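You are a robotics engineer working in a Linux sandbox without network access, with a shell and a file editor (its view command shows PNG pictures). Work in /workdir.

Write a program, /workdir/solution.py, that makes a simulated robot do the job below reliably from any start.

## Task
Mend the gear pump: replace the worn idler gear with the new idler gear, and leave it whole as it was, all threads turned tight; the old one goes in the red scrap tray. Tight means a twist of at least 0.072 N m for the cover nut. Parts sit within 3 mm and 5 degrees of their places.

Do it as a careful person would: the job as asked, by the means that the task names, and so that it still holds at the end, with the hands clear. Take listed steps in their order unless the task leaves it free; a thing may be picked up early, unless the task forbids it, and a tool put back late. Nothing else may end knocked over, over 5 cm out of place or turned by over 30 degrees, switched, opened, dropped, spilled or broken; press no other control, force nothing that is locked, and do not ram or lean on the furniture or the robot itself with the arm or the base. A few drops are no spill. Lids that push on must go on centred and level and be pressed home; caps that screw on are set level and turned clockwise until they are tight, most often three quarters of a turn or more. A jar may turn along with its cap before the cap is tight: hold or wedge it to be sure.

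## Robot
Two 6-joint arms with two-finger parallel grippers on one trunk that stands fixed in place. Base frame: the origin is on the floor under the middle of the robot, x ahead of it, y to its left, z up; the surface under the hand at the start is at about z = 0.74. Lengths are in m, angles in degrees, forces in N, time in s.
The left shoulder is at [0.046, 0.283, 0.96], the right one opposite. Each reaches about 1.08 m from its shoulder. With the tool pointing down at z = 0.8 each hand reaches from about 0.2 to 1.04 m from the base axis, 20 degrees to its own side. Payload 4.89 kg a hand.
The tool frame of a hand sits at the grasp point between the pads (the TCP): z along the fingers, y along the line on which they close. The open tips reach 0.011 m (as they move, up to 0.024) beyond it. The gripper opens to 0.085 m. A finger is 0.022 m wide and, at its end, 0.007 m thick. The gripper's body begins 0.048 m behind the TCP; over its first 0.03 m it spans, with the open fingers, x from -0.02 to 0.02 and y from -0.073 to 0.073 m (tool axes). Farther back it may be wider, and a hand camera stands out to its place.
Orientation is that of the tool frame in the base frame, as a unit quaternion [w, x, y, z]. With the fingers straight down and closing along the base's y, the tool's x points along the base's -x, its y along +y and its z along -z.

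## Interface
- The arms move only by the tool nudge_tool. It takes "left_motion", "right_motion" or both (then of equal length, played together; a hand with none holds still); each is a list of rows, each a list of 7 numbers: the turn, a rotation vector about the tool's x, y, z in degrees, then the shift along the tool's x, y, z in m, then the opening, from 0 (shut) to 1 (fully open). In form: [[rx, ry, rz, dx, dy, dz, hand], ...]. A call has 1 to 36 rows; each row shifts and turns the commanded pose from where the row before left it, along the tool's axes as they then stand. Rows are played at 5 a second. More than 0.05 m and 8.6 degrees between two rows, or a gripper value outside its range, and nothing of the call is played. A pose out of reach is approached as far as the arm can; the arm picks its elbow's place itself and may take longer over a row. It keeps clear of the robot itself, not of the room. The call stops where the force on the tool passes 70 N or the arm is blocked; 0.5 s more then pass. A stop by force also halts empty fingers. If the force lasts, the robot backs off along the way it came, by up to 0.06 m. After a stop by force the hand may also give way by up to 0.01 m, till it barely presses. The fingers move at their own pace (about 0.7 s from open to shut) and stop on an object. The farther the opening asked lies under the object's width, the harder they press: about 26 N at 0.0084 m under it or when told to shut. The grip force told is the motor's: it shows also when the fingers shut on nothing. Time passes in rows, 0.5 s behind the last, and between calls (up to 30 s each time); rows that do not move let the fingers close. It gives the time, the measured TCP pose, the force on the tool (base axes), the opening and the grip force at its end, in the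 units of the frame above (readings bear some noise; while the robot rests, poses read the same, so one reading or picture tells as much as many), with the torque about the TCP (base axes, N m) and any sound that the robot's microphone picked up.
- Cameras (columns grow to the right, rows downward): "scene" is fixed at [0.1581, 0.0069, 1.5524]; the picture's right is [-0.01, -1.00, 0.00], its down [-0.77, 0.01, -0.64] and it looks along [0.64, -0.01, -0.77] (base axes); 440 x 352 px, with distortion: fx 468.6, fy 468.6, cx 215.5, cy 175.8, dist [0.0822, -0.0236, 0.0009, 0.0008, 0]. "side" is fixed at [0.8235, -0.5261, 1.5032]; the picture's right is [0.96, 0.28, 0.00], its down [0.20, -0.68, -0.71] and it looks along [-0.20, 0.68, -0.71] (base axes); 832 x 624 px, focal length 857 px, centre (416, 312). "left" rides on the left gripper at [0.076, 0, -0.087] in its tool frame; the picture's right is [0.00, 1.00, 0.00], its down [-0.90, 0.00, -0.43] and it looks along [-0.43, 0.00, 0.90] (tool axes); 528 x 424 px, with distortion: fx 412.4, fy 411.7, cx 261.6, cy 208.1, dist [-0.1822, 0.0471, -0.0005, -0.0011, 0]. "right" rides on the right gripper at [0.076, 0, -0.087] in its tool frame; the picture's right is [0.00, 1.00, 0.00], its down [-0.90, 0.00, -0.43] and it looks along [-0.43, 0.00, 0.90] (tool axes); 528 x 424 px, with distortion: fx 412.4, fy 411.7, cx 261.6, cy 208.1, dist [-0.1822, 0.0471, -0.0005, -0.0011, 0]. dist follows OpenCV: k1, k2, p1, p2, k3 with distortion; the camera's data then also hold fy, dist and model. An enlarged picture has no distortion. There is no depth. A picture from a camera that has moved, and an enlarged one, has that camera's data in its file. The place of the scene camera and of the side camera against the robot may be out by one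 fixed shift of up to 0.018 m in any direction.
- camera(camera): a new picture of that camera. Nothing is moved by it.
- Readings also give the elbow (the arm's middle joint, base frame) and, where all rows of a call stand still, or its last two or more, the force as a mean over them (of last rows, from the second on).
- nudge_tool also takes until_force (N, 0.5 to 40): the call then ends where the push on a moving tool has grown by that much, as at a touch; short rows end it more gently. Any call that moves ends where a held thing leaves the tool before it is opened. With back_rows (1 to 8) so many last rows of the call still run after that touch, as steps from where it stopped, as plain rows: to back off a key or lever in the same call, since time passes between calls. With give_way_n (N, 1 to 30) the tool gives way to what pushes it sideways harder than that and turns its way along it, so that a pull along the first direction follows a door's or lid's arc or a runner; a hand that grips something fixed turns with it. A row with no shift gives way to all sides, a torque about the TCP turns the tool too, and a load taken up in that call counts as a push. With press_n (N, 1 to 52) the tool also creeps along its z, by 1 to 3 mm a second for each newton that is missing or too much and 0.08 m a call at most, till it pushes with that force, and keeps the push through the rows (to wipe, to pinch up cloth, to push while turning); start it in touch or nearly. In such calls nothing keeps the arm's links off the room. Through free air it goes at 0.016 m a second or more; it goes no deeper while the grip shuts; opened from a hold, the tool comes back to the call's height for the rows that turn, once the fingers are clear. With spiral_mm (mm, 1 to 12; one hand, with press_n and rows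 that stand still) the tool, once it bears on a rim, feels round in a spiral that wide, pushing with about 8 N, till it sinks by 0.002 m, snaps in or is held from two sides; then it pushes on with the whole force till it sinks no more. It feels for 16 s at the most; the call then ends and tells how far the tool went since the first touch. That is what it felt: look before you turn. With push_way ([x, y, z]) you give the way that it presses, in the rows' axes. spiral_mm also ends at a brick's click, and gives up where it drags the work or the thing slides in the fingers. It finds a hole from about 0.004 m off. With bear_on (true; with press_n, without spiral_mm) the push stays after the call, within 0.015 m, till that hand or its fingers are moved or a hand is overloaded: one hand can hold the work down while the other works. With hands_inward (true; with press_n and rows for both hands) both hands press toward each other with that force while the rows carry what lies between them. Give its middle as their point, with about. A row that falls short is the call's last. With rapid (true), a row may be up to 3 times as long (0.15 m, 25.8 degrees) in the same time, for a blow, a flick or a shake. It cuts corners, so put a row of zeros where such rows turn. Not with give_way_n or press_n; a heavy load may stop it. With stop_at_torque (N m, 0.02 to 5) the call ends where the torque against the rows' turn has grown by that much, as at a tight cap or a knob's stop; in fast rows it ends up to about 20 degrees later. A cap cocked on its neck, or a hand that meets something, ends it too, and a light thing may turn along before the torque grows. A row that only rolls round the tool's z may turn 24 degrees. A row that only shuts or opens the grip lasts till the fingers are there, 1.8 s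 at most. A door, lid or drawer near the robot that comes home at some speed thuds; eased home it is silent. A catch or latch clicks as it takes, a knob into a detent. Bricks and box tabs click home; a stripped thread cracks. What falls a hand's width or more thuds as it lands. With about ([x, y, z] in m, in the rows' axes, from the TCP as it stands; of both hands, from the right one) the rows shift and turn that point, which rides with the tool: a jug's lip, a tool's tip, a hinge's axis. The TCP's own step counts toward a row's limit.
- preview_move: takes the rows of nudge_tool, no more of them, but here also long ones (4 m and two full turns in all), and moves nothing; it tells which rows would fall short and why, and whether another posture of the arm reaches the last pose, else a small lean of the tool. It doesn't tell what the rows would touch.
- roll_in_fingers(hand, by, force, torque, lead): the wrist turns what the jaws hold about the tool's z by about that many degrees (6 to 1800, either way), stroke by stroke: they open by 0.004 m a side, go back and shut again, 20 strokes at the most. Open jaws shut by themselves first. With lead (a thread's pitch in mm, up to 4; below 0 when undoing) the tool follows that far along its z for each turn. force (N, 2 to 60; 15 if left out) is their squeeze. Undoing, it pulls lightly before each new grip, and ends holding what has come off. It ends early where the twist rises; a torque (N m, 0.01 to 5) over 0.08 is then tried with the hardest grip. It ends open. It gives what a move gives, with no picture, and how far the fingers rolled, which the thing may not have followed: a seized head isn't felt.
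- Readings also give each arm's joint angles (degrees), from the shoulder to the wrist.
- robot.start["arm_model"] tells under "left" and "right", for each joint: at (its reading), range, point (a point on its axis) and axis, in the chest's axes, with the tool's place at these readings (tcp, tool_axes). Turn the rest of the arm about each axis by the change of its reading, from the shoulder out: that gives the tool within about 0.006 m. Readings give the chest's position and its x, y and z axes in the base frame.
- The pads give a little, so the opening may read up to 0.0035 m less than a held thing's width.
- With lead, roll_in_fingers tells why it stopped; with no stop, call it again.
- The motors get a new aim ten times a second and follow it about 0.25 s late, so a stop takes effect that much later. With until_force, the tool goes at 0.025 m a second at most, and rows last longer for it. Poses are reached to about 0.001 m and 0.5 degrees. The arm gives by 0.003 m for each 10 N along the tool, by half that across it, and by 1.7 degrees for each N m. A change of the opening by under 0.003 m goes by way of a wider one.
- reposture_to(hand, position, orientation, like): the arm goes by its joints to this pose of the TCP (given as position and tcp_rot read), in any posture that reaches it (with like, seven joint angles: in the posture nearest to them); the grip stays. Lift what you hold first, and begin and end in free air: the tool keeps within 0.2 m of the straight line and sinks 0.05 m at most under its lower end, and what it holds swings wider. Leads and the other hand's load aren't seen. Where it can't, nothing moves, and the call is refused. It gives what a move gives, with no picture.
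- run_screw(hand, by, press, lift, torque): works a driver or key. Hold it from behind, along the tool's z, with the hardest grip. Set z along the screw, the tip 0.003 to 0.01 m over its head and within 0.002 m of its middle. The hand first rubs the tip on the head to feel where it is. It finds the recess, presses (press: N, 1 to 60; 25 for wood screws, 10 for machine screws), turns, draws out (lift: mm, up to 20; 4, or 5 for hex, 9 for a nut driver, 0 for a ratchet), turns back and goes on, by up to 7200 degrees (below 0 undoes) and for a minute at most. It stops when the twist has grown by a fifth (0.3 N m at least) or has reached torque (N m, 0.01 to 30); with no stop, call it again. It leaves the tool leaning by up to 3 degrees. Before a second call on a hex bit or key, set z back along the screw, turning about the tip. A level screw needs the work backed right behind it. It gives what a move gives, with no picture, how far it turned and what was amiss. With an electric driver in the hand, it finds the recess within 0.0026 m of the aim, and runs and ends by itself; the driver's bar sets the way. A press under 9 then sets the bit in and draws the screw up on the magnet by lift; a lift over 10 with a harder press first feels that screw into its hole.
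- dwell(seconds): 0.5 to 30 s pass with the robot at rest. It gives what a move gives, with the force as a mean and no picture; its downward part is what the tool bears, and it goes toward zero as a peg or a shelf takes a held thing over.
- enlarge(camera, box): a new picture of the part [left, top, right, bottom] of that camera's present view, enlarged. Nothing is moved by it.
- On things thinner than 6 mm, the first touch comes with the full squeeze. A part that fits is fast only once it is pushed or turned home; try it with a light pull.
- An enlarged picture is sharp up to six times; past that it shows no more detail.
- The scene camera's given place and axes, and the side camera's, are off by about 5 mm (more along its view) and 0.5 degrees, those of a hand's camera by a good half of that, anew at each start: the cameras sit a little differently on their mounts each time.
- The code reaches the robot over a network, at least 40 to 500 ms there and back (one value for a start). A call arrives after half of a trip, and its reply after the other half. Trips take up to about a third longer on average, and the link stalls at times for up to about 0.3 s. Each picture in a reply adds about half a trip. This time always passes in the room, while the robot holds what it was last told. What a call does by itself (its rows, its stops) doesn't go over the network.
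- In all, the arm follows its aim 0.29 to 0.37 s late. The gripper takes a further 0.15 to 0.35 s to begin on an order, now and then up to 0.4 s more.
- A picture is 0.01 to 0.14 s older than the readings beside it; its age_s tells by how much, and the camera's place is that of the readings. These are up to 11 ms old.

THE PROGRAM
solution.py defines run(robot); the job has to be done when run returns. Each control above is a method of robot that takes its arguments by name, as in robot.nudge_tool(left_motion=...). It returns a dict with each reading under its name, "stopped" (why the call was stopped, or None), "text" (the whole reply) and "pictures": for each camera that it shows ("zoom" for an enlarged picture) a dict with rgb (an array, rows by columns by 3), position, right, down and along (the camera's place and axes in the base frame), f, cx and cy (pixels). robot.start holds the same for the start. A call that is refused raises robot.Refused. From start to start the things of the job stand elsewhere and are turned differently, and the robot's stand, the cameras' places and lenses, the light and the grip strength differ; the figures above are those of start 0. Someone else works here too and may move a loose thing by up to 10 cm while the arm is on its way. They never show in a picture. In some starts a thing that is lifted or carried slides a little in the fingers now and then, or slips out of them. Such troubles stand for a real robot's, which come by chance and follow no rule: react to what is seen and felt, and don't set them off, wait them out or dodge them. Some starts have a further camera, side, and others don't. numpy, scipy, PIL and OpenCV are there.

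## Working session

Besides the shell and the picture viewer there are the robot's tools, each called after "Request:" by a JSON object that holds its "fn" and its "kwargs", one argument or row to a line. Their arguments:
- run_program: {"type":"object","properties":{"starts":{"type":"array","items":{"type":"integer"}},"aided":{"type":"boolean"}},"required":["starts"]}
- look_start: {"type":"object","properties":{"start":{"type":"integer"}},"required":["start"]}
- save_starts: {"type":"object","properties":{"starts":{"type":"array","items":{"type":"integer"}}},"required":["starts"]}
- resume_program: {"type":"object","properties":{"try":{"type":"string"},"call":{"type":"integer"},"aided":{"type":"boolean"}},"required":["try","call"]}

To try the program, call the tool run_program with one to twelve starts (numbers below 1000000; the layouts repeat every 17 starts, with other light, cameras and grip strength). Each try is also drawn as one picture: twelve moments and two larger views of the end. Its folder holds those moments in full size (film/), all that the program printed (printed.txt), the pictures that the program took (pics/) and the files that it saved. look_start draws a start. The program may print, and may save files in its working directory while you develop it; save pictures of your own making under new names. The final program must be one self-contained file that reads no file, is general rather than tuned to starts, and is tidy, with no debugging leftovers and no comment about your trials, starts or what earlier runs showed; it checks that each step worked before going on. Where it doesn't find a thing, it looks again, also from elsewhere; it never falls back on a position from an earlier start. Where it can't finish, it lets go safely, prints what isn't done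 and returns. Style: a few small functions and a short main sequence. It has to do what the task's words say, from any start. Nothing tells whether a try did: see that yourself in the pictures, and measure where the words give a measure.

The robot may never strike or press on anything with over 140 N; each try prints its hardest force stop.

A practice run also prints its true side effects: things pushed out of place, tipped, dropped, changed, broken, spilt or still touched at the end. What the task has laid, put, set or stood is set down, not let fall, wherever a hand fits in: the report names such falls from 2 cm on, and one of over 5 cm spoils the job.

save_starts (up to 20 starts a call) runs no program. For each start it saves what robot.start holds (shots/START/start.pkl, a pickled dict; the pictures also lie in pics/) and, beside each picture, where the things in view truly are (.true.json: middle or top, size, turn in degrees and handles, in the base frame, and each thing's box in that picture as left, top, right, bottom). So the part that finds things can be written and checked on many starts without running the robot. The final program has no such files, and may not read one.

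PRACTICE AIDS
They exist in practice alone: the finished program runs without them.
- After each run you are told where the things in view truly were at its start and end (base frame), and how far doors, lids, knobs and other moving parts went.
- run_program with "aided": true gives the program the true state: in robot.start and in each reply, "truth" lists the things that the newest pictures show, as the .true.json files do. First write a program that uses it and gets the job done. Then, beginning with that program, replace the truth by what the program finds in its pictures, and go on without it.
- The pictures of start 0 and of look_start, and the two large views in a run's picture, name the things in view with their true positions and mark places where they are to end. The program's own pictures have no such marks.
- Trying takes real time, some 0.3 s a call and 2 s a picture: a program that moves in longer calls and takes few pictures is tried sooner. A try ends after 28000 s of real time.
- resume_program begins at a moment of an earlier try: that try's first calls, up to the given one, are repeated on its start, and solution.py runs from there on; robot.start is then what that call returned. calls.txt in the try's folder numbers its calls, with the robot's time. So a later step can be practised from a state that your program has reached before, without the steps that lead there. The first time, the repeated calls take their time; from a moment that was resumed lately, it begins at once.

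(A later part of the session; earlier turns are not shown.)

```bash
cd /workdir && ls && ls w src && cat src/10_arm.py src/20_picture.py
```

```text
pics
runs
shots
solution.py
src
start0
w
src:
10_arm.py
20_picture.py
30_parts.py
40_scene.py
50_hand.py
60_job.py

w:
all.py
c1.py
d1.py
d2.py
data.py
dbg.py
drops.py
e1.py
e2.py
e3.py
e4.py
e5.py
e6.py
e7.py
e8.py
e9.py
g3.py
lib0.py
m.png
maps.py
model.py
mont.py
mounts.pkl
nutdrops.pkl
o_gear.txt
r1.py
raw.py
scenes.png
src_v1
src_v2
t_bench.py
t_cal.py
t_cal2.py
t_ch.py
t_fit.py
t_n2.py
t_n3.py
t_n4.py
t_n5.py
t_nut.py
t_rough.py
t_see.py
t_spot.py
t_x.py
v1.py
view.py
"""Mend the gear pump: nuts and cover off, idler gear swapped, cover and nuts on again."""
import cv2
import numpy as np
from scipy import ndimage
from scipy.optimize import least_squares
from scipy.spatial.transform import Rotation

UP = np.array([0.0, 0.0, 1.0])
FULL_OPENING = 0.085
TIP = 0.0238  # how far the nearly shut fingertips reach beyond the TCP
PITCH = 0.00125


class Failed(Exception):
    """A step that could not be done."""


class Dropped(Failed):
    """A part has slipped out of the fingers."""


def spin(degrees):
    return Rotation.from_euler("z", degrees, degrees=True).as_matrix()


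def turn_by(vector):
    return Rotation.from_rotvec(vector).as_matrix()


def turn_of(matrix):
    return Rotation.from_matrix(matrix).as_rotvec()


def wrap(degrees, period=360.0):
    return (degrees + period / 2) % period - period / 2


def unit(vector):
    return vector / max(np.linalg.norm(vector), 1e-12)


def at_height(point, z):
    return np.array([point[0], point[1], z])


def pointing_down(yaw, lean=(0.0, 0.0, 0.0)):
    """Tool axes with the fingers down and the camera behind the direction yaw."""
    return turn_by(lean) @ spin(yaw) @ np.diag([-1.0, 1.0, -1.0])


def yaw_and_lean(axes):
    lean = unit(np.cross(-UP, axes[:, 2])) * np.arccos(np.clip(-axes[2, 2], -1, 1))
    level = turn_by(-lean) @ axes
    return np.degrees(np.arctan2(-level[1, 0], -level[0, 0])), lean


class Arm:
    """One arm: its readings, the pose last commanded, and straight moves."""

    def __init__(self, robot, side):
        self.robot, self.side = robot, side
        self.read(robot.start)
        self.aim, self.aim_axes, self.opening = self.position, self.axes, 1.0
        self.holding = False
        model = robot.start["arm_model"][side]
        joints = np.array(model["point"]) + robot.start["chest position"]
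        tcp = np.array(model["tcp"]) + robot.start["chest position"]
        across = np.array(model["axis"][1])
        links = np.diff(joints[[1, 3, 4]], axis=0)
        self.shoulder = joints[0]
        self.offset = (tcp - joints[0]) @ across
        self.span = np.linalg.norm(links - np.outer(links @ across, across), axis=1).sum()
        self.hand_length = (tcp - joints[5]) @ self.axes[:, 2]
        self.wrist_length = np.linalg.norm(np.cross(tcp - joints[5], self.axes[:, 2]))

    def read(self, reply):
        def get(name):
            return reply[f"{self.side}_{name}"]

        self.position = np.array(get("position"))
        self.axes = Rotation.from_quat(np.roll(get("tcp_rot"), -1)).as_matrix()
        self.width = get("gripper_width")
        self.force = np.array(reply.get(f"{self.side}_mean force", get("wrist_force")))
        self.twist = get("ft_torque")[2]
        self.stopped = reply["stopped"]

    def heading(self, point):
        """The yaw at which the last joint is in the middle of its range."""
        x, y = (point - self.shoulder)[:2]
        return np.degrees(np.arctan2(y, x) - np.arcsin(np.clip(self.offset / np.hypot(x, y), -1, 1)))

    def nearest_yaw(self, point, yaw, period, wanted=0.0):
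        """Of the yaws alike by period, the one nearest to heading + wanted."""
        middle = self.heading(point) + wanted
        return middle + wrap(yaw - middle, period)

    def reaches(self, point, axes):
        wrist = point - axes[:, 2] * self.hand_length
        out = spin(self.heading(wrist))[:, 0]
        way = wrist - unit(np.cross(axes[:, 2], np.cross(UP, out))) * self.wrist_length - self.shoulder
        roll = wrap(yaw_and_lean(axes)[0] - self.heading(wrist))
        return abs(roll) < 160 and 0.25 < np.hypot(way @ out, way[2]) < self.span - 0.012

    def lean(self, point, degrees):
        """A lean that brings the wrist nearer to the shoulder."""
        return -np.radians(degrees) * spin(self.heading(point))[:, 1]

    def play(self, rows, **options):
        """Play rows of [turn, shift, opening]; tells whether they all ran."""
        rows = [[float(value) for value in row] for row in rows]
        for first in range(0, len(rows), 36):
            part = rows[first:first + 36]
            try:
                self.read(self.robot.nudge_tool(**{f"{self.side}_motion": part}, **options))
            except self.robot.Refused as refusal:
                raise Failed(f"a move was refused: {refusal}")
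            if self.stopped or "press_n" in options:
                self.aim = self.position
                if "press_n" in options or np.abs(np.array(part)[:, :3]).max() > 0.3:
                    self.aim_axes = self.axes
            else:
                for row in part:
                    self.aim = self.aim + self.aim_axes @ row[3:6]
                    self.aim_axes = self.aim_axes @ turn_by(np.radians(row[:3]))
            if self.holding and (self.width < 0.006 or "left the tool" in (self.stopped or "")):
                self.holding = False
                raise Dropped("it slipped out of the fingers")
            if self.stopped:
                return False
        return True

    def rows_to(self, point, axes):
        def unwound(place, tool):
            yaw, lean = yaw_and_lean(tool)
            return self.nearest_yaw(place - tool[:, 2] * self.hand_length, yaw, 360), lean

        (yaw0, lean0), (yaw1, lean1) = unwound(self.aim, self.aim_axes), unwound(point, axes)
        count = int(max(np.linalg.norm(point - self.aim) / 0.04, np.linalg.norm(lean1 - lean0) / 0.09)) + 1
        roll = yaw1 - yaw0 - np.clip(yaw1 - yaw0, -6 * count, 6 * count)
        rolls = [[0, 0, -roll / (abs(roll) // 23 + 1), 0, 0, 0, self.opening]] * int(abs(roll) // 23 + 1)
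        # Rolling toward the middle of the joint's range comes first, away from it last.
        roll_first = abs(yaw0 - self.heading(self.aim)) > abs(yaw1 - self.heading(point))
        yaw0, yaw1 = (yaw0 + roll, yaw1) if roll_first else (yaw0, yaw1 - roll)
        tools = [pointing_down(yaw, lean) for yaw, lean in
                 zip(np.linspace(yaw0, yaw1, count + 1), np.linspace(lean0, lean1, count + 1))]
        rows = [[*np.degrees(turn_of(a.T @ b)), *(a.T @ (point - self.aim) / count), self.opening]
                for a, b in zip(tools, tools[1:])]
        return rows if abs(roll) < 1e-6 else rolls + rows if roll_first else rows + rolls

    def still(self, count=1):
        return [[0, 0, 0, 0, 0, 0, self.opening]] * count

    def open_to(self, width):
        """The row, if one is needed, that brings the fingers to a width."""
        if width is None or abs(width / FULL_OPENING - self.opening) < 1e-6:
            return []
        self.opening = width / FULL_OPENING
        return self.still()

    def move(self, point, axes=None, width=None):
        """A straight move through free air; what it misses by corrects the next one."""
        axes = self.aim_axes if axes is None else axes
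        if not self.play(self.open_to(width) + self.rows_to(point, axes) + self.still(2)):
            raise Failed(f"the arm was {self.stopped}")
        miss = self.position - self.aim
        self.aim = self.aim + miss * (0.5 if np.linalg.norm(miss) < 0.002 else 0.85)
        self.aim_axes = turn_by(0.4 * turn_of(self.axes @ self.aim_axes.T)) @ self.aim_axes

    def settle(self, point, axes, tip=np.zeros(3)):
        """Move, and correct until a point that rides with the tool is as near as the joints allow."""
        for _ in range(4):
            self.move(point - axes @ tip, axes)
            miss = self.position + self.axes @ tip - point
            if np.hypot(*self.force[:2]) > 6:
                raise Failed("something is in the hand's way")
            if np.hypot(*miss[:2]) < 0.0006 and abs(miss[2]) < 0.0015:
                return
        if np.linalg.norm(miss) > 0.003:
            raise Failed("a place was out of reach")

    def rise(self, z):
        if self.aim[2] < z - 0.003:
            self.move(at_height(self.aim, z))

    def feel(self, z, force, slow=np.inf):
        """Go straight up or down to height z, the last stretch slowly; tells whether something stopped the tool."""
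        rows, way = [], z - self.aim[2]
        last = np.clip(way, -slow, slow)
        for stretch, step in ((way - last, 0.004), (last, 0.0015)):
            count = int(np.ceil(abs(stretch) / step))
            rows += [[0, 0, 0, *(self.aim_axes[2] * stretch / count), self.opening] for _ in range(count)]
        return not self.play(rows, until_force=force)

    def press(self, force, rows, **options):
        """Play rows while the tool creeps straight down till it pushes with a force."""
        self.play(rows, press_n=force, push_way=(-self.aim_axes[2]).tolist(), **options)

    def grip(self, width):
        self.play(self.open_to(width))

    def screw(self, degrees, width, step=24, **options):
        """Grip and turn along the thread, clockwise for degrees over 0; tells whether all of it ran."""
        count = int(np.ceil(abs(degrees) / step))
        shut = self.open_to(width)
        row = [0, 0, degrees / count, 0, 0, PITCH * degrees / 360 / count, self.opening]
        return self.play(shut + [row] * count, **options)


# Tints are (log green/red, log green/blue), with the colour cast taken out.
TINTS = {"bench": (0.24, 0.19), "grey": (0.02, -0.02), "blue": (0.35, -0.39),
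         "red": (-1.15, 0.1), "wood": (-0.22, 0.43), "rust": (-0.45, 0.35)}


class Picture:
    """A picture with its lens and the pose of its camera."""

    def __init__(self, data):
        self.rgb = data["rgb"].astype(np.float32)
        self.position = np.array(data["position"])
        self.axes = np.array([data["right"], data["down"], data["along"]]).T
        self.focal = np.array([data["f"], data.get("fy", data["f"])])
        self.centre = np.array([data["cx"], data["cy"]])
        self.dist = np.array(data.get("dist", np.zeros(5)), float)
        logs = np.log(cv2.GaussianBlur(self.rgb, (0, 0), 1.0) + 1)
        tint = logs[..., 1:2] - logs[..., ::2]
        bench = np.array(TINTS["bench"])
        for _ in range(4):
            green = (np.linalg.norm(tint - bench, axis=2) < 0.11) & (self.rgb[..., 1] > 40)
            bench = np.median(tint[green], axis=0) if green.sum() > 500 else bench
        self.tint = (tint - bench + TINTS["bench"]).astype(np.float32)
        self.light = self.rgb.mean(axis=2) / np.median(self.rgb[green] if green.sum() > 500 else self.rgb)

    def mask(self, colour, within):
        return (np.linalg.norm(self.tint - TINTS[colour], axis=2) < within).astype(np.float32)

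    def pixels(self, points):
        seen = (points - self.position) @ self.axes
        x, y = np.moveaxis(np.clip(seen[..., :2] / np.maximum(seen[..., 2:], 0.01), -1.2, 1.2), -1, 0)
        k1, k2, p1, p2, k3 = self.dist
        r2 = x * x + y * y
        gain = 1 + r2 * (k1 + r2 * (k2 + r2 * k3)) + 2 * (p1 * y + p2 * x)
        return np.stack([x * gain + p2 * r2, y * gain + p1 * r2], axis=-1) * self.focal + self.centre

    def ray(self, pixel):
        plain = (np.array(pixel, float).reshape(1, 1, 2) - self.centre) / self.focal
        way = self.axes @ np.append(cv2.undistortPoints(plain, np.eye(3), self.dist), 1)
        return way / np.linalg.norm(way)

    def sample(self, layer, pixels, outside=np.nan):
        places = np.atleast_3d(pixels.T).T.astype(np.float32)
        values = cv2.remap(layer, places[..., 0], places[..., 1], cv2.INTER_LINEAR,
                           borderMode=cv2.BORDER_CONSTANT, borderValue=(outside,) * 3)
        return values.reshape(pixels.shape[:-1] + layer.shape[2:])

    def at(self, layer, points, outside=np.nan):
        return self.sample(layer, self.pixels(points), outside)


def grid(centre, cells, pitch):
    """A level square of points round centre, cells to each side."""
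    x, y = np.meshgrid(*[np.arange(-cells, cells + 1) * pitch] * 2)
    return centre + np.stack([x, y, 0 * x], axis=-1)


class Outline:
    """A level edge of a part: points on it, and the way out of the part at each."""

    def __init__(self, corners, z, spacing=0.001):
        corners = np.array(corners, float)
        points, normals = [], []
        for start, end in zip(corners, np.roll(corners, -1, axis=0)):
            length = np.linalg.norm(end - start)
            count = max(round(length / spacing), 1)
            points += [[*(start + (end - start) * (k + 0.5) / count), z] for k in range(count)]
            normals += [[(end - start)[1] / length, (start - end)[0] / length, 0]] * count
        self.points, self.normals, self.z = np.array(points), np.array(normals), z


def arc(x, y, radius, first, last, count):
    angles = np.radians(np.linspace(first, last, count))
    return [(x + radius * np.cos(a), y + radius * np.sin(a)) for a in angles]


def rounded(length, width, radius):
    x, y = length / 2 - radius, width / 2 - radius
    return [point for k, (a, b) in enumerate([(x, y), (-x, y), (-x, -y), (x, -y)])
            for point in arc(a, b, radius, 90 * k, 90 * k + 90, 7)]


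def edge_field(image):
    """The way across the edge at each pixel, its angle doubled so that both sides count alike."""
    image = cv2.GaussianBlur(np.log(image + 10), (0, 0), 0.8)
    slope = np.nan_to_num((np.gradient(image, axis=1) + 1j * np.gradient(image, axis=0)) ** 2)
    field = slope.sum(axis=2) / (np.abs(slope).sum(axis=2) + 0.002)
    return np.dstack([field.real, field.imag]).astype(np.float32)


def correlate(field, offsets, ways, size):
    """How well edges at these offsets, with these doubled ways, lie on the field at each shift."""
    cells = np.round(offsets).astype(int) + size
    template = np.zeros((2 * size + 1, 2 * size + 1, 2), np.float32)
    np.add.at(template, (cells[:, 1], cells[:, 0]), np.c_[ways.real, ways.imag])
    return cv2.matchTemplate(field, template, cv2.TM_CCORR)


def match(picture, shape, around, radius, yaws, pitch=0.001):
    """Search round a point for a level part; gives its place, yaw and a score up to 1."""
    reach, scores = int(radius / pitch), 0
    for outline in shape:
        size = int(np.linalg.norm(outline.points[:, :2], axis=1).max() / pitch) + 2
        field = edge_field(picture.at(picture.rgb, grid(around + outline.z * UP, reach + size, pitch)))
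        layers = [correlate(field, outline.points @ turn.T / pitch, (outline.normals @ turn.T @ [1, 1j, 0]) ** 2, size)
                  for turn in map(spin, yaws)]
        scores = scores + np.array(layers) / sum(len(other.points) for other in shape)
    turn, row, column = np.unravel_index(scores.argmax(), scores.shape)
    return around + np.array([column - reach, row - reach, 0]) * pitch, yaws[turn], scores.max()


def search(pictures, edges, around, poses, pitch):
    """Search 30 cells round a point for a small part in any of some poses; gives a score, middle and axes."""
    shifts = np.mgrid[-30:31, -30:31, -30:31].reshape(3, -1).T * pitch
    size, views = int(0.031 / pitch), []

    def cells(points, plane, toward, distance):
        return points @ plane.T * (distance / (distance - points @ toward) / pitch)[:, None]

    for picture in pictures:
        toward = unit(picture.position - around)
        right = unit(np.cross(picture.axes[:, 1], toward))
        view = np.array([right, np.cross(toward, right)]), toward, np.linalg.norm(picture.position - around)
        field = edge_field(picture.at(picture.rgb, around + grid(0, 55 + size, pitch)[..., :2] @ view[0]))
        column, row = np.clip(np.round(cells(shifts, *view)).astype(int) + 55, 0, 110).T
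        views.append((view, field, row * 111 + column))
    results = []
    for axes in poses:
        scores = 0
        for view, field, index in views:
            points, along = edges(view[1] @ axes)
            ways = along @ axes.T @ view[0].T @ [1j, -1]
            ways = ways ** 2 / (abs(ways) + 1e-9) / abs(ways).sum()
            scores = scores + correlate(field, cells(points @ axes.T, *view), ways, size).ravel()[index]
        results.append((scores.max() / len(views), around + shifts[scores.argmax()], axes))
    return max(results, key=lambda result: result[0])


def nearest_edges(picture, points, normals, reach):
    """For points of an outline: which have an edge near, its pixel, and the way across it."""
    pixels = picture.pixels(points)
    along = picture.pixels(points + 1e-4 * np.cross(UP, normals)) - pixels
    along /= np.linalg.norm(along, axis=1, keepdims=True) + 1e-12
    across = along[:, ::-1] * [1, -1]
    steps = np.arange(-reach - 1, reach + 1.1, 0.5)
    line = pixels[:, None] + steps[:, None] * across[:, None]
    colours = sum(picture.sample(picture.rgb, line + k * along[:, None]) for k in (-1, 0, 1)) / 3
    slope = np.linalg.norm(colours[:, 2:] - colours[:, :-2], axis=2)
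    slope = np.nan_to_num(ndimage.gaussian_filter1d(slope, 1.0, axis=1))
    before, here, after = slope[:, :-2], slope[:, 1:-1], slope[:, 2:]
    crests = here * (here > before) * (here >= after) * np.exp(-(steps[2:-2] / reach) ** 2)
    best = np.arange(len(points)), crests.argmax(axis=1)
    between = 0.25 * (before - after)[best] / np.minimum((before - 2 * here + after)[best], -1e-6)
    found = crests[best] > 4
    return found, (pixels + (steps[2:-2][best[1]] + between)[:, None] * across)[found], across[found]


def fit(pictures, shape, guesses, spread):
    """Fit a part's outlines to the pictures' edges, from one (place, yaw) guess a picture.

    Unknown are the part's shift and turn and, where spread goes on, the camera's on its mount;
    spread tells how far each may be out. Gives the place, the axes and the share of edges met.
    """
    points, normals = np.vstack([o.points for o in shape]), np.vstack([o.normals for o in shape])
    poses = [(place, spin(yaw)) for place, yaw in guesses]
    (start, level), spread = poses[0], np.pad(spread, (0, 12 - len(spread)))
    mounts, values = [(picture.position, picture.axes) for picture in pictures], np.zeros(np.count_nonzero(spread))

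    def apply(values):
        change = np.zeros(12)
        change[spread > 0] = values * spread[spread > 0]
        for picture, (position, axes) in zip(pictures, mounts):
            picture.position, picture.axes = position + axes @ change[6:9], axes @ turn_by(change[9:])
        return start + change[:3], level @ turn_by(change[3:6])

    def misses(values):
        place, axes = apply(values)
        return np.concatenate([((picture.pixels(place + points[found] @ axes.T) - pixels) * across).sum(axis=1)
                               for picture, (found, pixels, across) in zip(pictures, edges)] + [0.4 * values])

    for reach in (3, 2, 2):
        edges = [nearest_edges(picture, place + points @ axes.T, normals @ axes.T, reach)
                 for picture, (place, axes) in zip(pictures, poses)]
        values = least_squares(misses, values, loss="cauchy", f_scale=0.4).x
        poses = [apply(values)] * len(pictures)
    return *poses[0], (np.abs(misses(values)) < 0.8).sum() / len(points) / len(pictures)


def locate(pictures, shape, around, radius, yaws, tilt=0.0):
    """The place and axes of a nearly level part near a point, or None."""
    matches = [match(picture, shape, around, radius, yaws) for picture in pictures]
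    if min(score for *_, score in matches) < 0.25:
        return None
    place, axes, share = fit(pictures, shape, [found[:2] for found in matches], [0.003, 0.003, 0.005, tilt, tilt, 0.1])
    return (place, axes) if share > 0.45 else None


def peaks(points, votes, least, apart):
    """The points at which the votes peak, the highest first."""
    peak = (votes == ndimage.maximum_filter(votes, apart)) & (votes > least)
    return list(points[peak][np.argsort(-votes[peak])])


def largest(mask):
    labels, _ = ndimage.label(mask)
    return labels == 1 + np.bincount(labels.ravel(), minlength=2)[1:].argmax()


def filled(mask):
    hull = np.zeros(mask.shape, np.uint8)
    if mask.any():
        cv2.fillConvexPoly(hull, cv2.convexHull(cv2.findNonZero(mask.astype(np.uint8))), 1)
    return hull > 0
```

```bash
cd /workdir && cat src/30_parts.py src/40_scene.py
```

```text
# The parts. Heights count from a part's foot; the pump's x runs along its cover's long side.
BENCH_HEIGHT = 0.74
BODY_TOP, COVER_TOP, BLOCK_TOP, TRAY_FLOOR = 0.078, 0.086, 0.036, 0.004
STUDS = [(0.04, 0.03), (-0.04, -0.03), (0.04, -0.03), (-0.04, 0.03)]
THREAD = 0.0069  # how high a nut stands where its thread begins
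POCKET = 0.0155  # from the pump's middle to either gear's
TEETH_TOP, SHAFT = 0.04, 0.012
TOOTH = [(0.0112, -0.00215), (0.0153, -0.00195), (0.0184, -0.0007)]
TOOTH += [(radius, -side) for radius, side in TOOTH[::-1]]
TEETH = [spin(36 * k)[:2, :2] @ point for k in range(10) for point in TOOTH]
PHASES = np.arange(0, 36, 3)


def cover_shape(foot):
    return [Outline(rounded(0.1002, 0.0802, 0.01), foot + 0.008),
            Outline(rounded(0.0544, 0.0233, 0.009), foot + 0.0188)]


COVER = cover_shape(0)
PUMP = cover_shape(BODY_TOP) + [Outline(rounded(0.1492, 0.1094, 0.0005), 0.007)]
GEAR = [Outline(TEETH, TEETH_TOP)]


def yaw_of(way):
    return np.degrees(np.arctan2(way[1], way[0]))


def upright(axes):
    return axes[2, 2] > np.cos(np.radians(14))


def rust(picture, point):
    """The share of rust round a point."""
    return picture.at(picture.mask("rust", 0.25), grid(point, 12, 0.001), 0).mean()


class Part:
    """A loose part, with its middle and axes as last seen or left.

    At home its foot stands in the pump, turned by its phase, and the hand that holds it there by its yaw.
    It is gripped by its width, the fingertips a gap above its ledge, and goes a depth into its home,
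    turned to and fro by its play. It looks the same when turned by its period.
    """

    gap, leans, ends = 0.001, np.arange(0, 0.55, 0.1), (1,)

    def __init__(self, name, home, phase, yaw):
        self.name, self.yaw, self.known, self.failures, self.tried = name, yaw, True, 0, []
        self.belongs(home, phase)

    def belongs(self, home, phase):
        self.home, self.phase = home, phase
        self.middle, self.axes = home + self.half * UP, spin(phase)

    @property
    def foot(self):
        return self.middle - self.half * self.axes[:, 2]

    def cross_grips(self):
        """Where the part may be gripped when it lies or leans: a point below the grip, and the width."""
        return [(self.middle - self.radius * UP, 2 * self.radius)]


class Nut(Part):
    half, radius, size, width, ledge, depth, period, play = 0.01, 0.007, (0.032, 0.032), 0.013, 0, 0.005, 60, 6
    gap, leans = 0.0025, (0,)
    SKIN = np.array([(*point, z - 0.01) for radius, z, sides in
                     [(0.0087, 0.0008, 24), (0.0076, 0.017, 6), (0.0042, 0.0186, 12), (0.002, 0.0199, 6)]
                     for point in arc(0, 0, radius, 0, 360, sides + 1)])
    POSES = [spin(phase) for phase in range(0, 60, 4)]
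    POSES += [spin(heading) @ turn_by([0, 1.69, 0]) @ spin(phase) for heading in range(0, 360, 12) for phase in (0, 30)]

    def edges(self, toward):
        """The nut's outline as seen from a direction: points on it, and the way along it."""
        plane = np.linalg.svd(toward[None])[2][1:]
        corners = self.SKIN[cv2.convexHull((self.SKIN @ plane.T).astype(np.float32), returnPoints=False)[:, 0]]
        steps = (np.roll(corners, -1, axis=0) - corners) / 8
        return np.vstack([corners + (k + 0.5) * steps for k in range(8)]), np.vstack([steps] * 8)

    def see(self, pictures, around):
        _, middle, _ = search(pictures, self.edges, around, self.POSES, 0.001)
        score, middle, axes = search(pictures, self.edges, middle, self.POSES, 0.0004)
        light = np.mean([picture.at(picture.light, grid(middle, 4, 0.001), 1) for picture in pictures])
        return (middle, axes) if score > 0.58 and light < 0.8 else None


class Cover(Part):
    half, radius, size, width, ledge, depth, period, play = 0.004, 0.04, (0.1, 0.08), 0.023, 0.008, 0.02, 180, 1

    def see(self, pictures, around):
        for level in (0, 0.01, 0.02):
            found = locate(pictures, COVER, around + (level - self.half) * UP, 0.045, np.arange(0, 180, 3), 0.1)
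            if found and upright(found[1]):
                return found[0] + self.half * found[1][:, 2], found[1]
        return None


class Gear(Part):
    half, radius, size, width, ledge, depth, period, play = 0.026, 0.018, (0.06, 0.06), SHAFT, TEETH_TOP, 0.04, 36, 9
    ends, rusty = (1, -1), False
    RIMS = [Outline(TEETH, z, 0.002) for z in (-0.014, 0.014)]
    RIMS += [Outline(arc(0, 0, SHAFT / 2, 0, 340, 18), z, 0.002) for z in (-0.026, 0.026)]
    POSES = [spin(heading) @ turn_by([0, np.radians(tilt), 0]) @ spin(phase) for tilt in range(0, 91, 15)
             for heading in np.linspace(0, 360, 1 + int(24 * np.sin(np.radians(tilt))), endpoint=False)
             for phase in (0, 12, 24)]
    NUDGES = [turn_by(np.radians([x, y, 0])) @ spin(phase) for x in range(-12, 13, 4) for y in range(-12, 13, 4)
              for phase in range(-18, 18, 6)]

    def cross_grips(self):
        ends = [self.middle + end * 0.027 * self.axes[:, 2] for end in self.ends]
        return super().cross_grips() + [(end - 0.01 * UP, SHAFT) for end in ends if end[2] > self.middle[2] - 0.006]

    def edges(self, toward):
        """The gear's edges that are seen from a direction: points on them, and the way along them."""
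        side = unit(np.cross(UP, toward))[:2] * SHAFT / 2
        rails = [(x, y, z) for x, y in arc(0, 0, 0.0184, 0, 324, 10) for z in np.arange(-0.013, 0.014, 0.002)]
        rails += [(*(way * side), end * z) for way in (-1, 1) for end in (-1, 1) for z in np.arange(0.015, 0.026, 0.002)]
        points = np.vstack([rails] + [rim.points for rim in self.RIMS])
        along = np.vstack([[UP] * len(rails)] + [np.cross(UP, rim.normals) for rim in self.RIMS])
        x, y, z = (points + np.arange(0.003, 0.05, 0.003)[:, None, None] * toward).T
        radius, angle = np.hypot(x, y), np.radians(wrap(np.degrees(np.arctan2(y, x)), 36))
        teeth = (abs(z) < 0.014) & ((radius < 0.011) | (radius < 0.018) & (radius * abs(angle) < 0.002))
        seen = ~(teeth | (abs(z) < 0.026) & (radius < 0.0055)).any(axis=1)
        return points[seen], along[seen]

    def standing(self, pictures, around):
        found = locate(pictures, GEAR, around - self.half * UP, 0.02, PHASES)
        return found and (found[0] + self.half * UP, found[1])

    def see(self, pictures, around):
        found = self.standing(pictures, around)
        if not found:
            _, middle, axes = search(pictures, self.edges, around - 0.008 * UP, self.POSES, 0.001)
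            score, middle, axes = search(pictures, self.edges, middle, [axes @ nudge for nudge in self.NUDGES], 0.001)
            if score < 0.35:
                return None
            axes = axes if axes[2, 2] > 0 else axes @ np.diag([1, -1, -1])
            found = upright(axes) and self.standing(pictures, middle) or (middle, axes)
        rusty = np.mean([rust(picture, found[0] + 0.012 * UP) for picture in pictures]) > 0.25
        return found if rusty == self.rusty else None


CLEAR = BENCH_HEIGHT + 0.145  # a TCP height at which the fingers pass over the pump
SWING = 150  # the wrist turns a nut this far to either side of its middle


class Eye:
    """The camera on a hand."""

    def __init__(self, arm):
        self.arm = arm
        self.learn(Picture(arm.robot.start["pictures"][arm.side]))

    def learn(self, picture):
        """Note how the camera sits on the hand, from a picture taken where the hand is now."""
        tool = self.arm.axes
        self.place, self.turn = tool.T @ (picture.position - self.arm.position), tool.T @ picture.axes

    def shoot(self):
        arm = self.arm
        picture = Picture(arm.robot.camera(camera=arm.side)["pictures"][arm.side])
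        picture.position, picture.axes = arm.position + arm.axes @ self.place, arm.axes @ self.turn
        return picture

    def look(self, point, distance=0.2, turn=0.0, lean=0):
        """A picture with the point in its middle, the hand above all the parts and turned from its heading."""
        arm = self.arm
        for lean in range(lean, 45, 5):
            axes = pointing_down(arm.heading(point) + turn, arm.lean(point, lean))
            along = axes @ self.turn[:, 2]
            place = point - axes @ self.place - along * distance
            place += along * max(CLEAR - place[2], 0) / along[2]
            if arm.reaches(place, axes):
                break
        arm.rise(CLEAR)
        arm.move(place, axes, FULL_OPENING)
        return self.shoot()


def hand_points(width):
    """Points on the outside of the hand, its camera and the wrist, in the tool's axes."""
    half = width / 2
    rings = [(0.011, half + 0.007, TIP), (0.011, half + 0.014, 0.005), (0.014, half + 0.022, -0.018),
             (0.02, half / 2 + 0.048, -0.038), (0.02, 0.073, -0.05), (0.02, 0.04, -0.048), (0.04, 0.04, -0.08),
             (0.045, 0.045, -0.15), (0.05, 0.05, -0.22)]
    points = [(a * x, b * y, z) for x, y, z in rings for a in (-1, 0, 1) for b in (-1, 1)]
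    points += [(x, y, z) for x, z in [(0.055, -0.09), (0.075, -0.083), (0.097, -0.075), (0.115, -0.11), (-0.07, -0.12)]
               for y in (-0.022, 0, 0.022)]
    return np.array(points)


class Bench:
    """How high things may stand on the bench, from what pictures show to be empty."""

    STEP, CELLS = 0.004, 110

    def __init__(self, pump, yaw, pictures):
        self.centre, self.axes, self.points = pump, spin(yaw), grid(pump, self.CELLS, self.STEP)
        self.heights = np.full(self.points.shape[:2], 0.3)
        for picture in pictures:
            tops = np.ones(picture.light.shape, np.float32)
            for colour, within, top in (("wood", 0.16, BLOCK_TOP), ("red", 0.45, 0.03), ("bench", 0.11, 0)):
                tops[picture.mask(colour, within) > 0] = top
            tops = ndimage.median_filter(tops, 5)
            for height in np.arange(0, 0.2, 0.006):
                empty = picture.at(tops, self.points + height * UP, 1) <= height + 1e-4
                self.heights[empty] = np.minimum(self.heights[empty], height)
        self.top = filled(largest(ndimage.binary_opening(self.heights == 0, iterations=2)))
        self.inland = ndimage.distance_transform_edt(self.top) * self.STEP
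        self.heights[((self.points - pump) @ self.axes[:, 1] < 0) & (self.inland < 0.01)] = 0
        self.mark(pump - 0.009 * self.axes[:, 1], (0.156, 0.098), 0.012)
        self.mark(pump, (0.104, 0.092), COVER_TOP + 0.02)

    def patch(self, point, size):
        """The cells of a rectangle round a point, set square to the pump."""
        return (abs((self.points - point) @ self.axes)[..., :2] <= np.divide(size, 2)).all(axis=2)

    def mark(self, point, size, height):
        self.heights[self.patch(point, size)] = height

    def free_spots(self, size, near):
        """Free places for a part of this size, first those near a point, with room, and far from the edge."""
        free = ndimage.distance_transform_edt((self.heights == 0) & self.top) * self.STEP
        middle = slice(self.CELLS - 17, self.CELLS + 18)
        room = ndimage.minimum_filter(free, footprint=self.patch(self.centre, size)[middle, middle])
        cost = np.linalg.norm((self.points - near)[..., :2], axis=2)
        cost -= 1.5 * np.minimum(self.inland, 0.13) + 3 * np.minimum(room, 0.03)
        return self.points[room > 0.006][np.argsort(cost[room > 0.006])][::3]

    def clashes(self, place, axes, width):
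        """With how many points the hand, coming straight down to this pose, gets too near to things."""
        points = place + hand_points(width) @ axes.T - self.centre
        around = points[:, None, :2] + arc(0, 0, 0.008, 0, 315, 8)
        column, row = np.clip(np.round(around / self.STEP).astype(int) + self.CELLS, 0, 2 * self.CELLS).T
        heights = self.heights[row, column]
        return ((heights > 0) & (heights + 0.004 > points[:, 2])).any(axis=0).sum()


def patches(pictures, colour):
    """Rough places of the things of a colour that stand amid the green bench, the likeliest first."""
    points, votes = grid(np.array([0.7, 0, BENCH_HEIGHT + 0.01]), 170, 0.005), 0.0
    for picture in pictures:
        green = ndimage.binary_opening(picture.at(picture.mask("bench", 0.1), points, 0) > 0.5, iterations=2)
        amid = ndimage.binary_erosion(filled(largest(ndimage.binary_dilation(green, iterations=4))), iterations=9)
        amid &= ndimage.binary_dilation(green, iterations=5)
        votes = votes + picture.at(picture.mask(colour, 0.16), points, 0) * amid
    return peaks(points, ndimage.gaussian_filter(votes, 9), 0.01, 30)


def find_pump(robot):
    """Gives the camera of the arm nearer to the work, its picture of the pump, and the pump's rough place and yaw."""
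    eyes = [Eye(Arm(robot, side)) for side in ("left", "right")]
    pictures = [Picture(data) for data in robot.start["pictures"].values()]
    for ahead in (0.55, 0.75, None):
        for guess in patches(pictures, "blue")[:3]:
            work = [guess] + patches(pictures, "wood")[:1]
            eye, idle = sorted(eyes, key=lambda eye: max(np.linalg.norm(p - eye.arm.shoulder) for p in work))
            idle.arm.move(at_height(idle.arm.shoulder + [0.36, 0, 0], BENCH_HEIGHT + 0.41), pointing_down(0))
            picture = eye.look(guess + 0.05 * UP, 0.34)
            place, yaw, score = match(picture, PUMP, at_height(guess, BENCH_HEIGHT), 0.11, np.arange(0, 180, 3), 0.0015)
            if score > 0.4:
                return eye, picture, place, eye.arm.nearest_yaw(place, yaw, 180, -90)
        if ahead:
            pictures = [eye.look(at_height(eye.arm.shoulder + [ahead, 0, 0], BENCH_HEIGHT), 0.55) for eye in eyes]
    raise Failed("the pump was not found")


class Scene:
    """The pump, the tray and the parts, as the working hand's camera finds them."""

    def __init__(self, robot):
        self.eye, picture, self.pump, self.yaw = find_pump(robot)
        self.first = self.survey()
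        self.measure([picture] + self.first)
        self.bench = Bench(self.pump, self.yaw, [picture] + self.first)
        self.see_tray(self.first[:2])
        arm = self.eye.arm
        along = arm.nearest_yaw(self.pump, self.yaw, 180)
        seats = [self.at(*stud, COVER_TOP) for stud in STUDS]
        self.nuts = [Nut(f"nut {k + 1}", seat, self.yaw + 90, arm.heading(seat) + SWING) for k, seat in enumerate(seats)]
        self.cover = Cover("the cover", self.at(0, 0, BODY_TOP), self.yaw, along)
        self.drive, self.worn, self.new = (Gear(f"the {name} gear", self.pump, self.yaw, along)
                                           for name in ("drive", "worn", "new"))
        self.worn.rusty = True

    def at(self, x, y, z):
        return self.pump + spin(self.yaw) @ [x, y, z]

    def survey(self):
        """Two wide pictures of the bench, and five of the pump from all round."""
        places = [self.at(x, -0.025, 0) for x in (-0.1, 0.17)]
        return ([self.eye.look(place, 0.42, self.yaw + 90 - self.eye.arm.heading(place)) for place in places]
                + [self.eye.look(self.at(0, 0, COVER_TOP), 0.2, turn, lean)
                   for turn, lean in ((-130, 0), (-65, 22), (0, 0), (65, 22), (130, 0))])

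    def measure(self, pictures):
        """Fit the pump's place, and with it how the camera sits on the hand."""
        guesses = [match(picture, PUMP, self.pump, 0.015, self.yaw + np.arange(-3, 4))[:2] for picture in pictures]
        self.pump, axes, share = fit(pictures, PUMP, guesses, [0.01] * 3 + [0, 0, 0.05] + [0.003] * 3 + [0.005] * 3)
        if share < 0.4:
            raise Failed("the pump could not be measured")
        self.yaw = yaw_of(axes[:, 0])
        self.eye.learn(pictures[-1])

    def tell_gears_apart(self):
        """Look into the open pump: the rusty gear is the worn one, and the new one is to mesh with the other."""
        picture = self.eye.look(self.at(0, 0, BODY_TOP), 0.2, (0, 90, -90)[self.worn.failures % 3])
        drive, idler = sorted((self.at(x, 0, BODY_TOP - TEETH_TOP) for x in (-POCKET, POCKET)),
                              key=lambda foot: rust(picture, foot + TEETH_TOP * UP))
        if rust(picture, idler + TEETH_TOP * UP) < 0.15:
            raise Failed("no rusty gear is seen in the pump")
        phase = match(picture, GEAR, drive, 0.003, np.arange(36))[1]
        self.drive.belongs(drive, phase)
        self.worn.belongs(idler, self.yaw)
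        self.new.belongs(idler, 2 * self.yaw + 18 - phase)
        in_block = self.pump + (BLOCK_TOP - SHAFT) * UP
        foot = max((match(wide, GEAR, in_block, 0.35, PHASES[::2]) for wide in self.first[:2]), key=lambda m: m[2])[0]
        self.new.middle, self.new.known = foot + self.new.half * UP, False

    def floor(self, points):
        """What a thing comes to rest on below these points: the pump's top or the bench."""
        over_pump = (abs((points - self.pump) @ spin(self.yaw))[..., :2] < (0.052, 0.042)).all(axis=-1)
        return points + (self.pump[2] + BODY_TOP * over_pump - points[..., 2])[..., None] * UP

    def changes(self, part):
        """Survey the bench again; gives the places where something of the part's size has turned up."""
        points, votes, views = self.floor(grid(self.pump, 250, 0.002)), 0, 0
        for now, then in zip(self.survey(), self.first):
            colours = [p.at(np.dstack([p.tint, np.log(p.light + 0.1)]), points + 0.01 * UP) for p in (now, then)]
            change = np.linalg.norm(colours[0] - colours[1], axis=2)
            plain = now.at(now.mask("bench", 0.08) + now.mask("red", 0.4) + now.mask("blue", 0.2), points + 0.01 * UP, 1)
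            votes, views = votes + (change > 0.2) * (plain < 0.5), views + np.isfinite(change)
        votes, size = votes / np.maximum(views, 1), part.radius / 0.002
        blobs = ndimage.gaussian_filter(votes, 0.7 * size) - ndimage.gaussian_filter(votes, 1.8 * size)
        blobs *= np.exp(-np.linalg.norm((points - part.middle)[..., :2], axis=2) / 0.4)
        return peaks(points + part.half * UP, blobs, 0.06, int(4 * size))

    def is_other(self, part, middle):
        """Whether another part of the same kind is known to be at this place."""
        return any(type(other) is type(part) and other is not part and np.linalg.norm(middle - other.middle) < 0.01
                   for other in self.nuts + [self.drive, self.worn, self.new])

    def examine(self, part, around):
        """Look at a place from up to three sides; tells whether the part is there, and notes how it stands."""
        pictures = []
        for turn in (-60, 60, 150) if part.failures % 2 == 0 else (-130, 0, 110):
            pictures.append(self.eye.look(around, 0.2, turn))
            for earlier in pictures[:-1]:
                found = part.see([earlier, pictures[-1]], around)
                if found and not self.is_other(part, found[0]):
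                    part.middle, part.axes = found
                    return True
        return False

    def find(self, part):
        """Look for a part where it was last, then wherever the bench has changed, then at its home."""
        if not part.known and not self.examine(part, part.middle):
            places = [place for place in self.changes(part) if not self.is_other(part, place)]
            if not any(self.examine(part, place) for place in places[:3] + [part.home + part.half * UP] + places[3:8]):
                raise Failed("it was not found")
        part.known = False

    def see_tray(self, pictures):
        """Note the middle of the tray's floor; gives points all over the tray's mouth."""
        points = grid(self.pump + 0.03 * UP, 250, 0.002)
        red = sum(picture.at(picture.mask("red", 0.45), points, 0) for picture in pictures) > 0.5
        red = largest(ndimage.binary_opening(red))
        if red.sum() < 700:
            raise Failed("the tray is not in sight")
        self.tray = at_height(points[filled(red)].mean(axis=0), self.pump[2] + TRAY_FLOOR)
        return points[filled(red)]

    def scrapped(self):
        """Look at the tray, wherever it stands now; tells whether the rusty gear is in it."""
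        try:
            self.see_tray([self.eye.look(self.tray, 0.4)])
        except Failed:
            self.see_tray(self.survey())
        picture = self.eye.look(self.tray, 0.28)
        rusty = ndimage.minimum_filter(picture.mask("rust", 0.25), 5)
        return picture.at(rusty, self.see_tray([picture]), 0).sum() > 40
```

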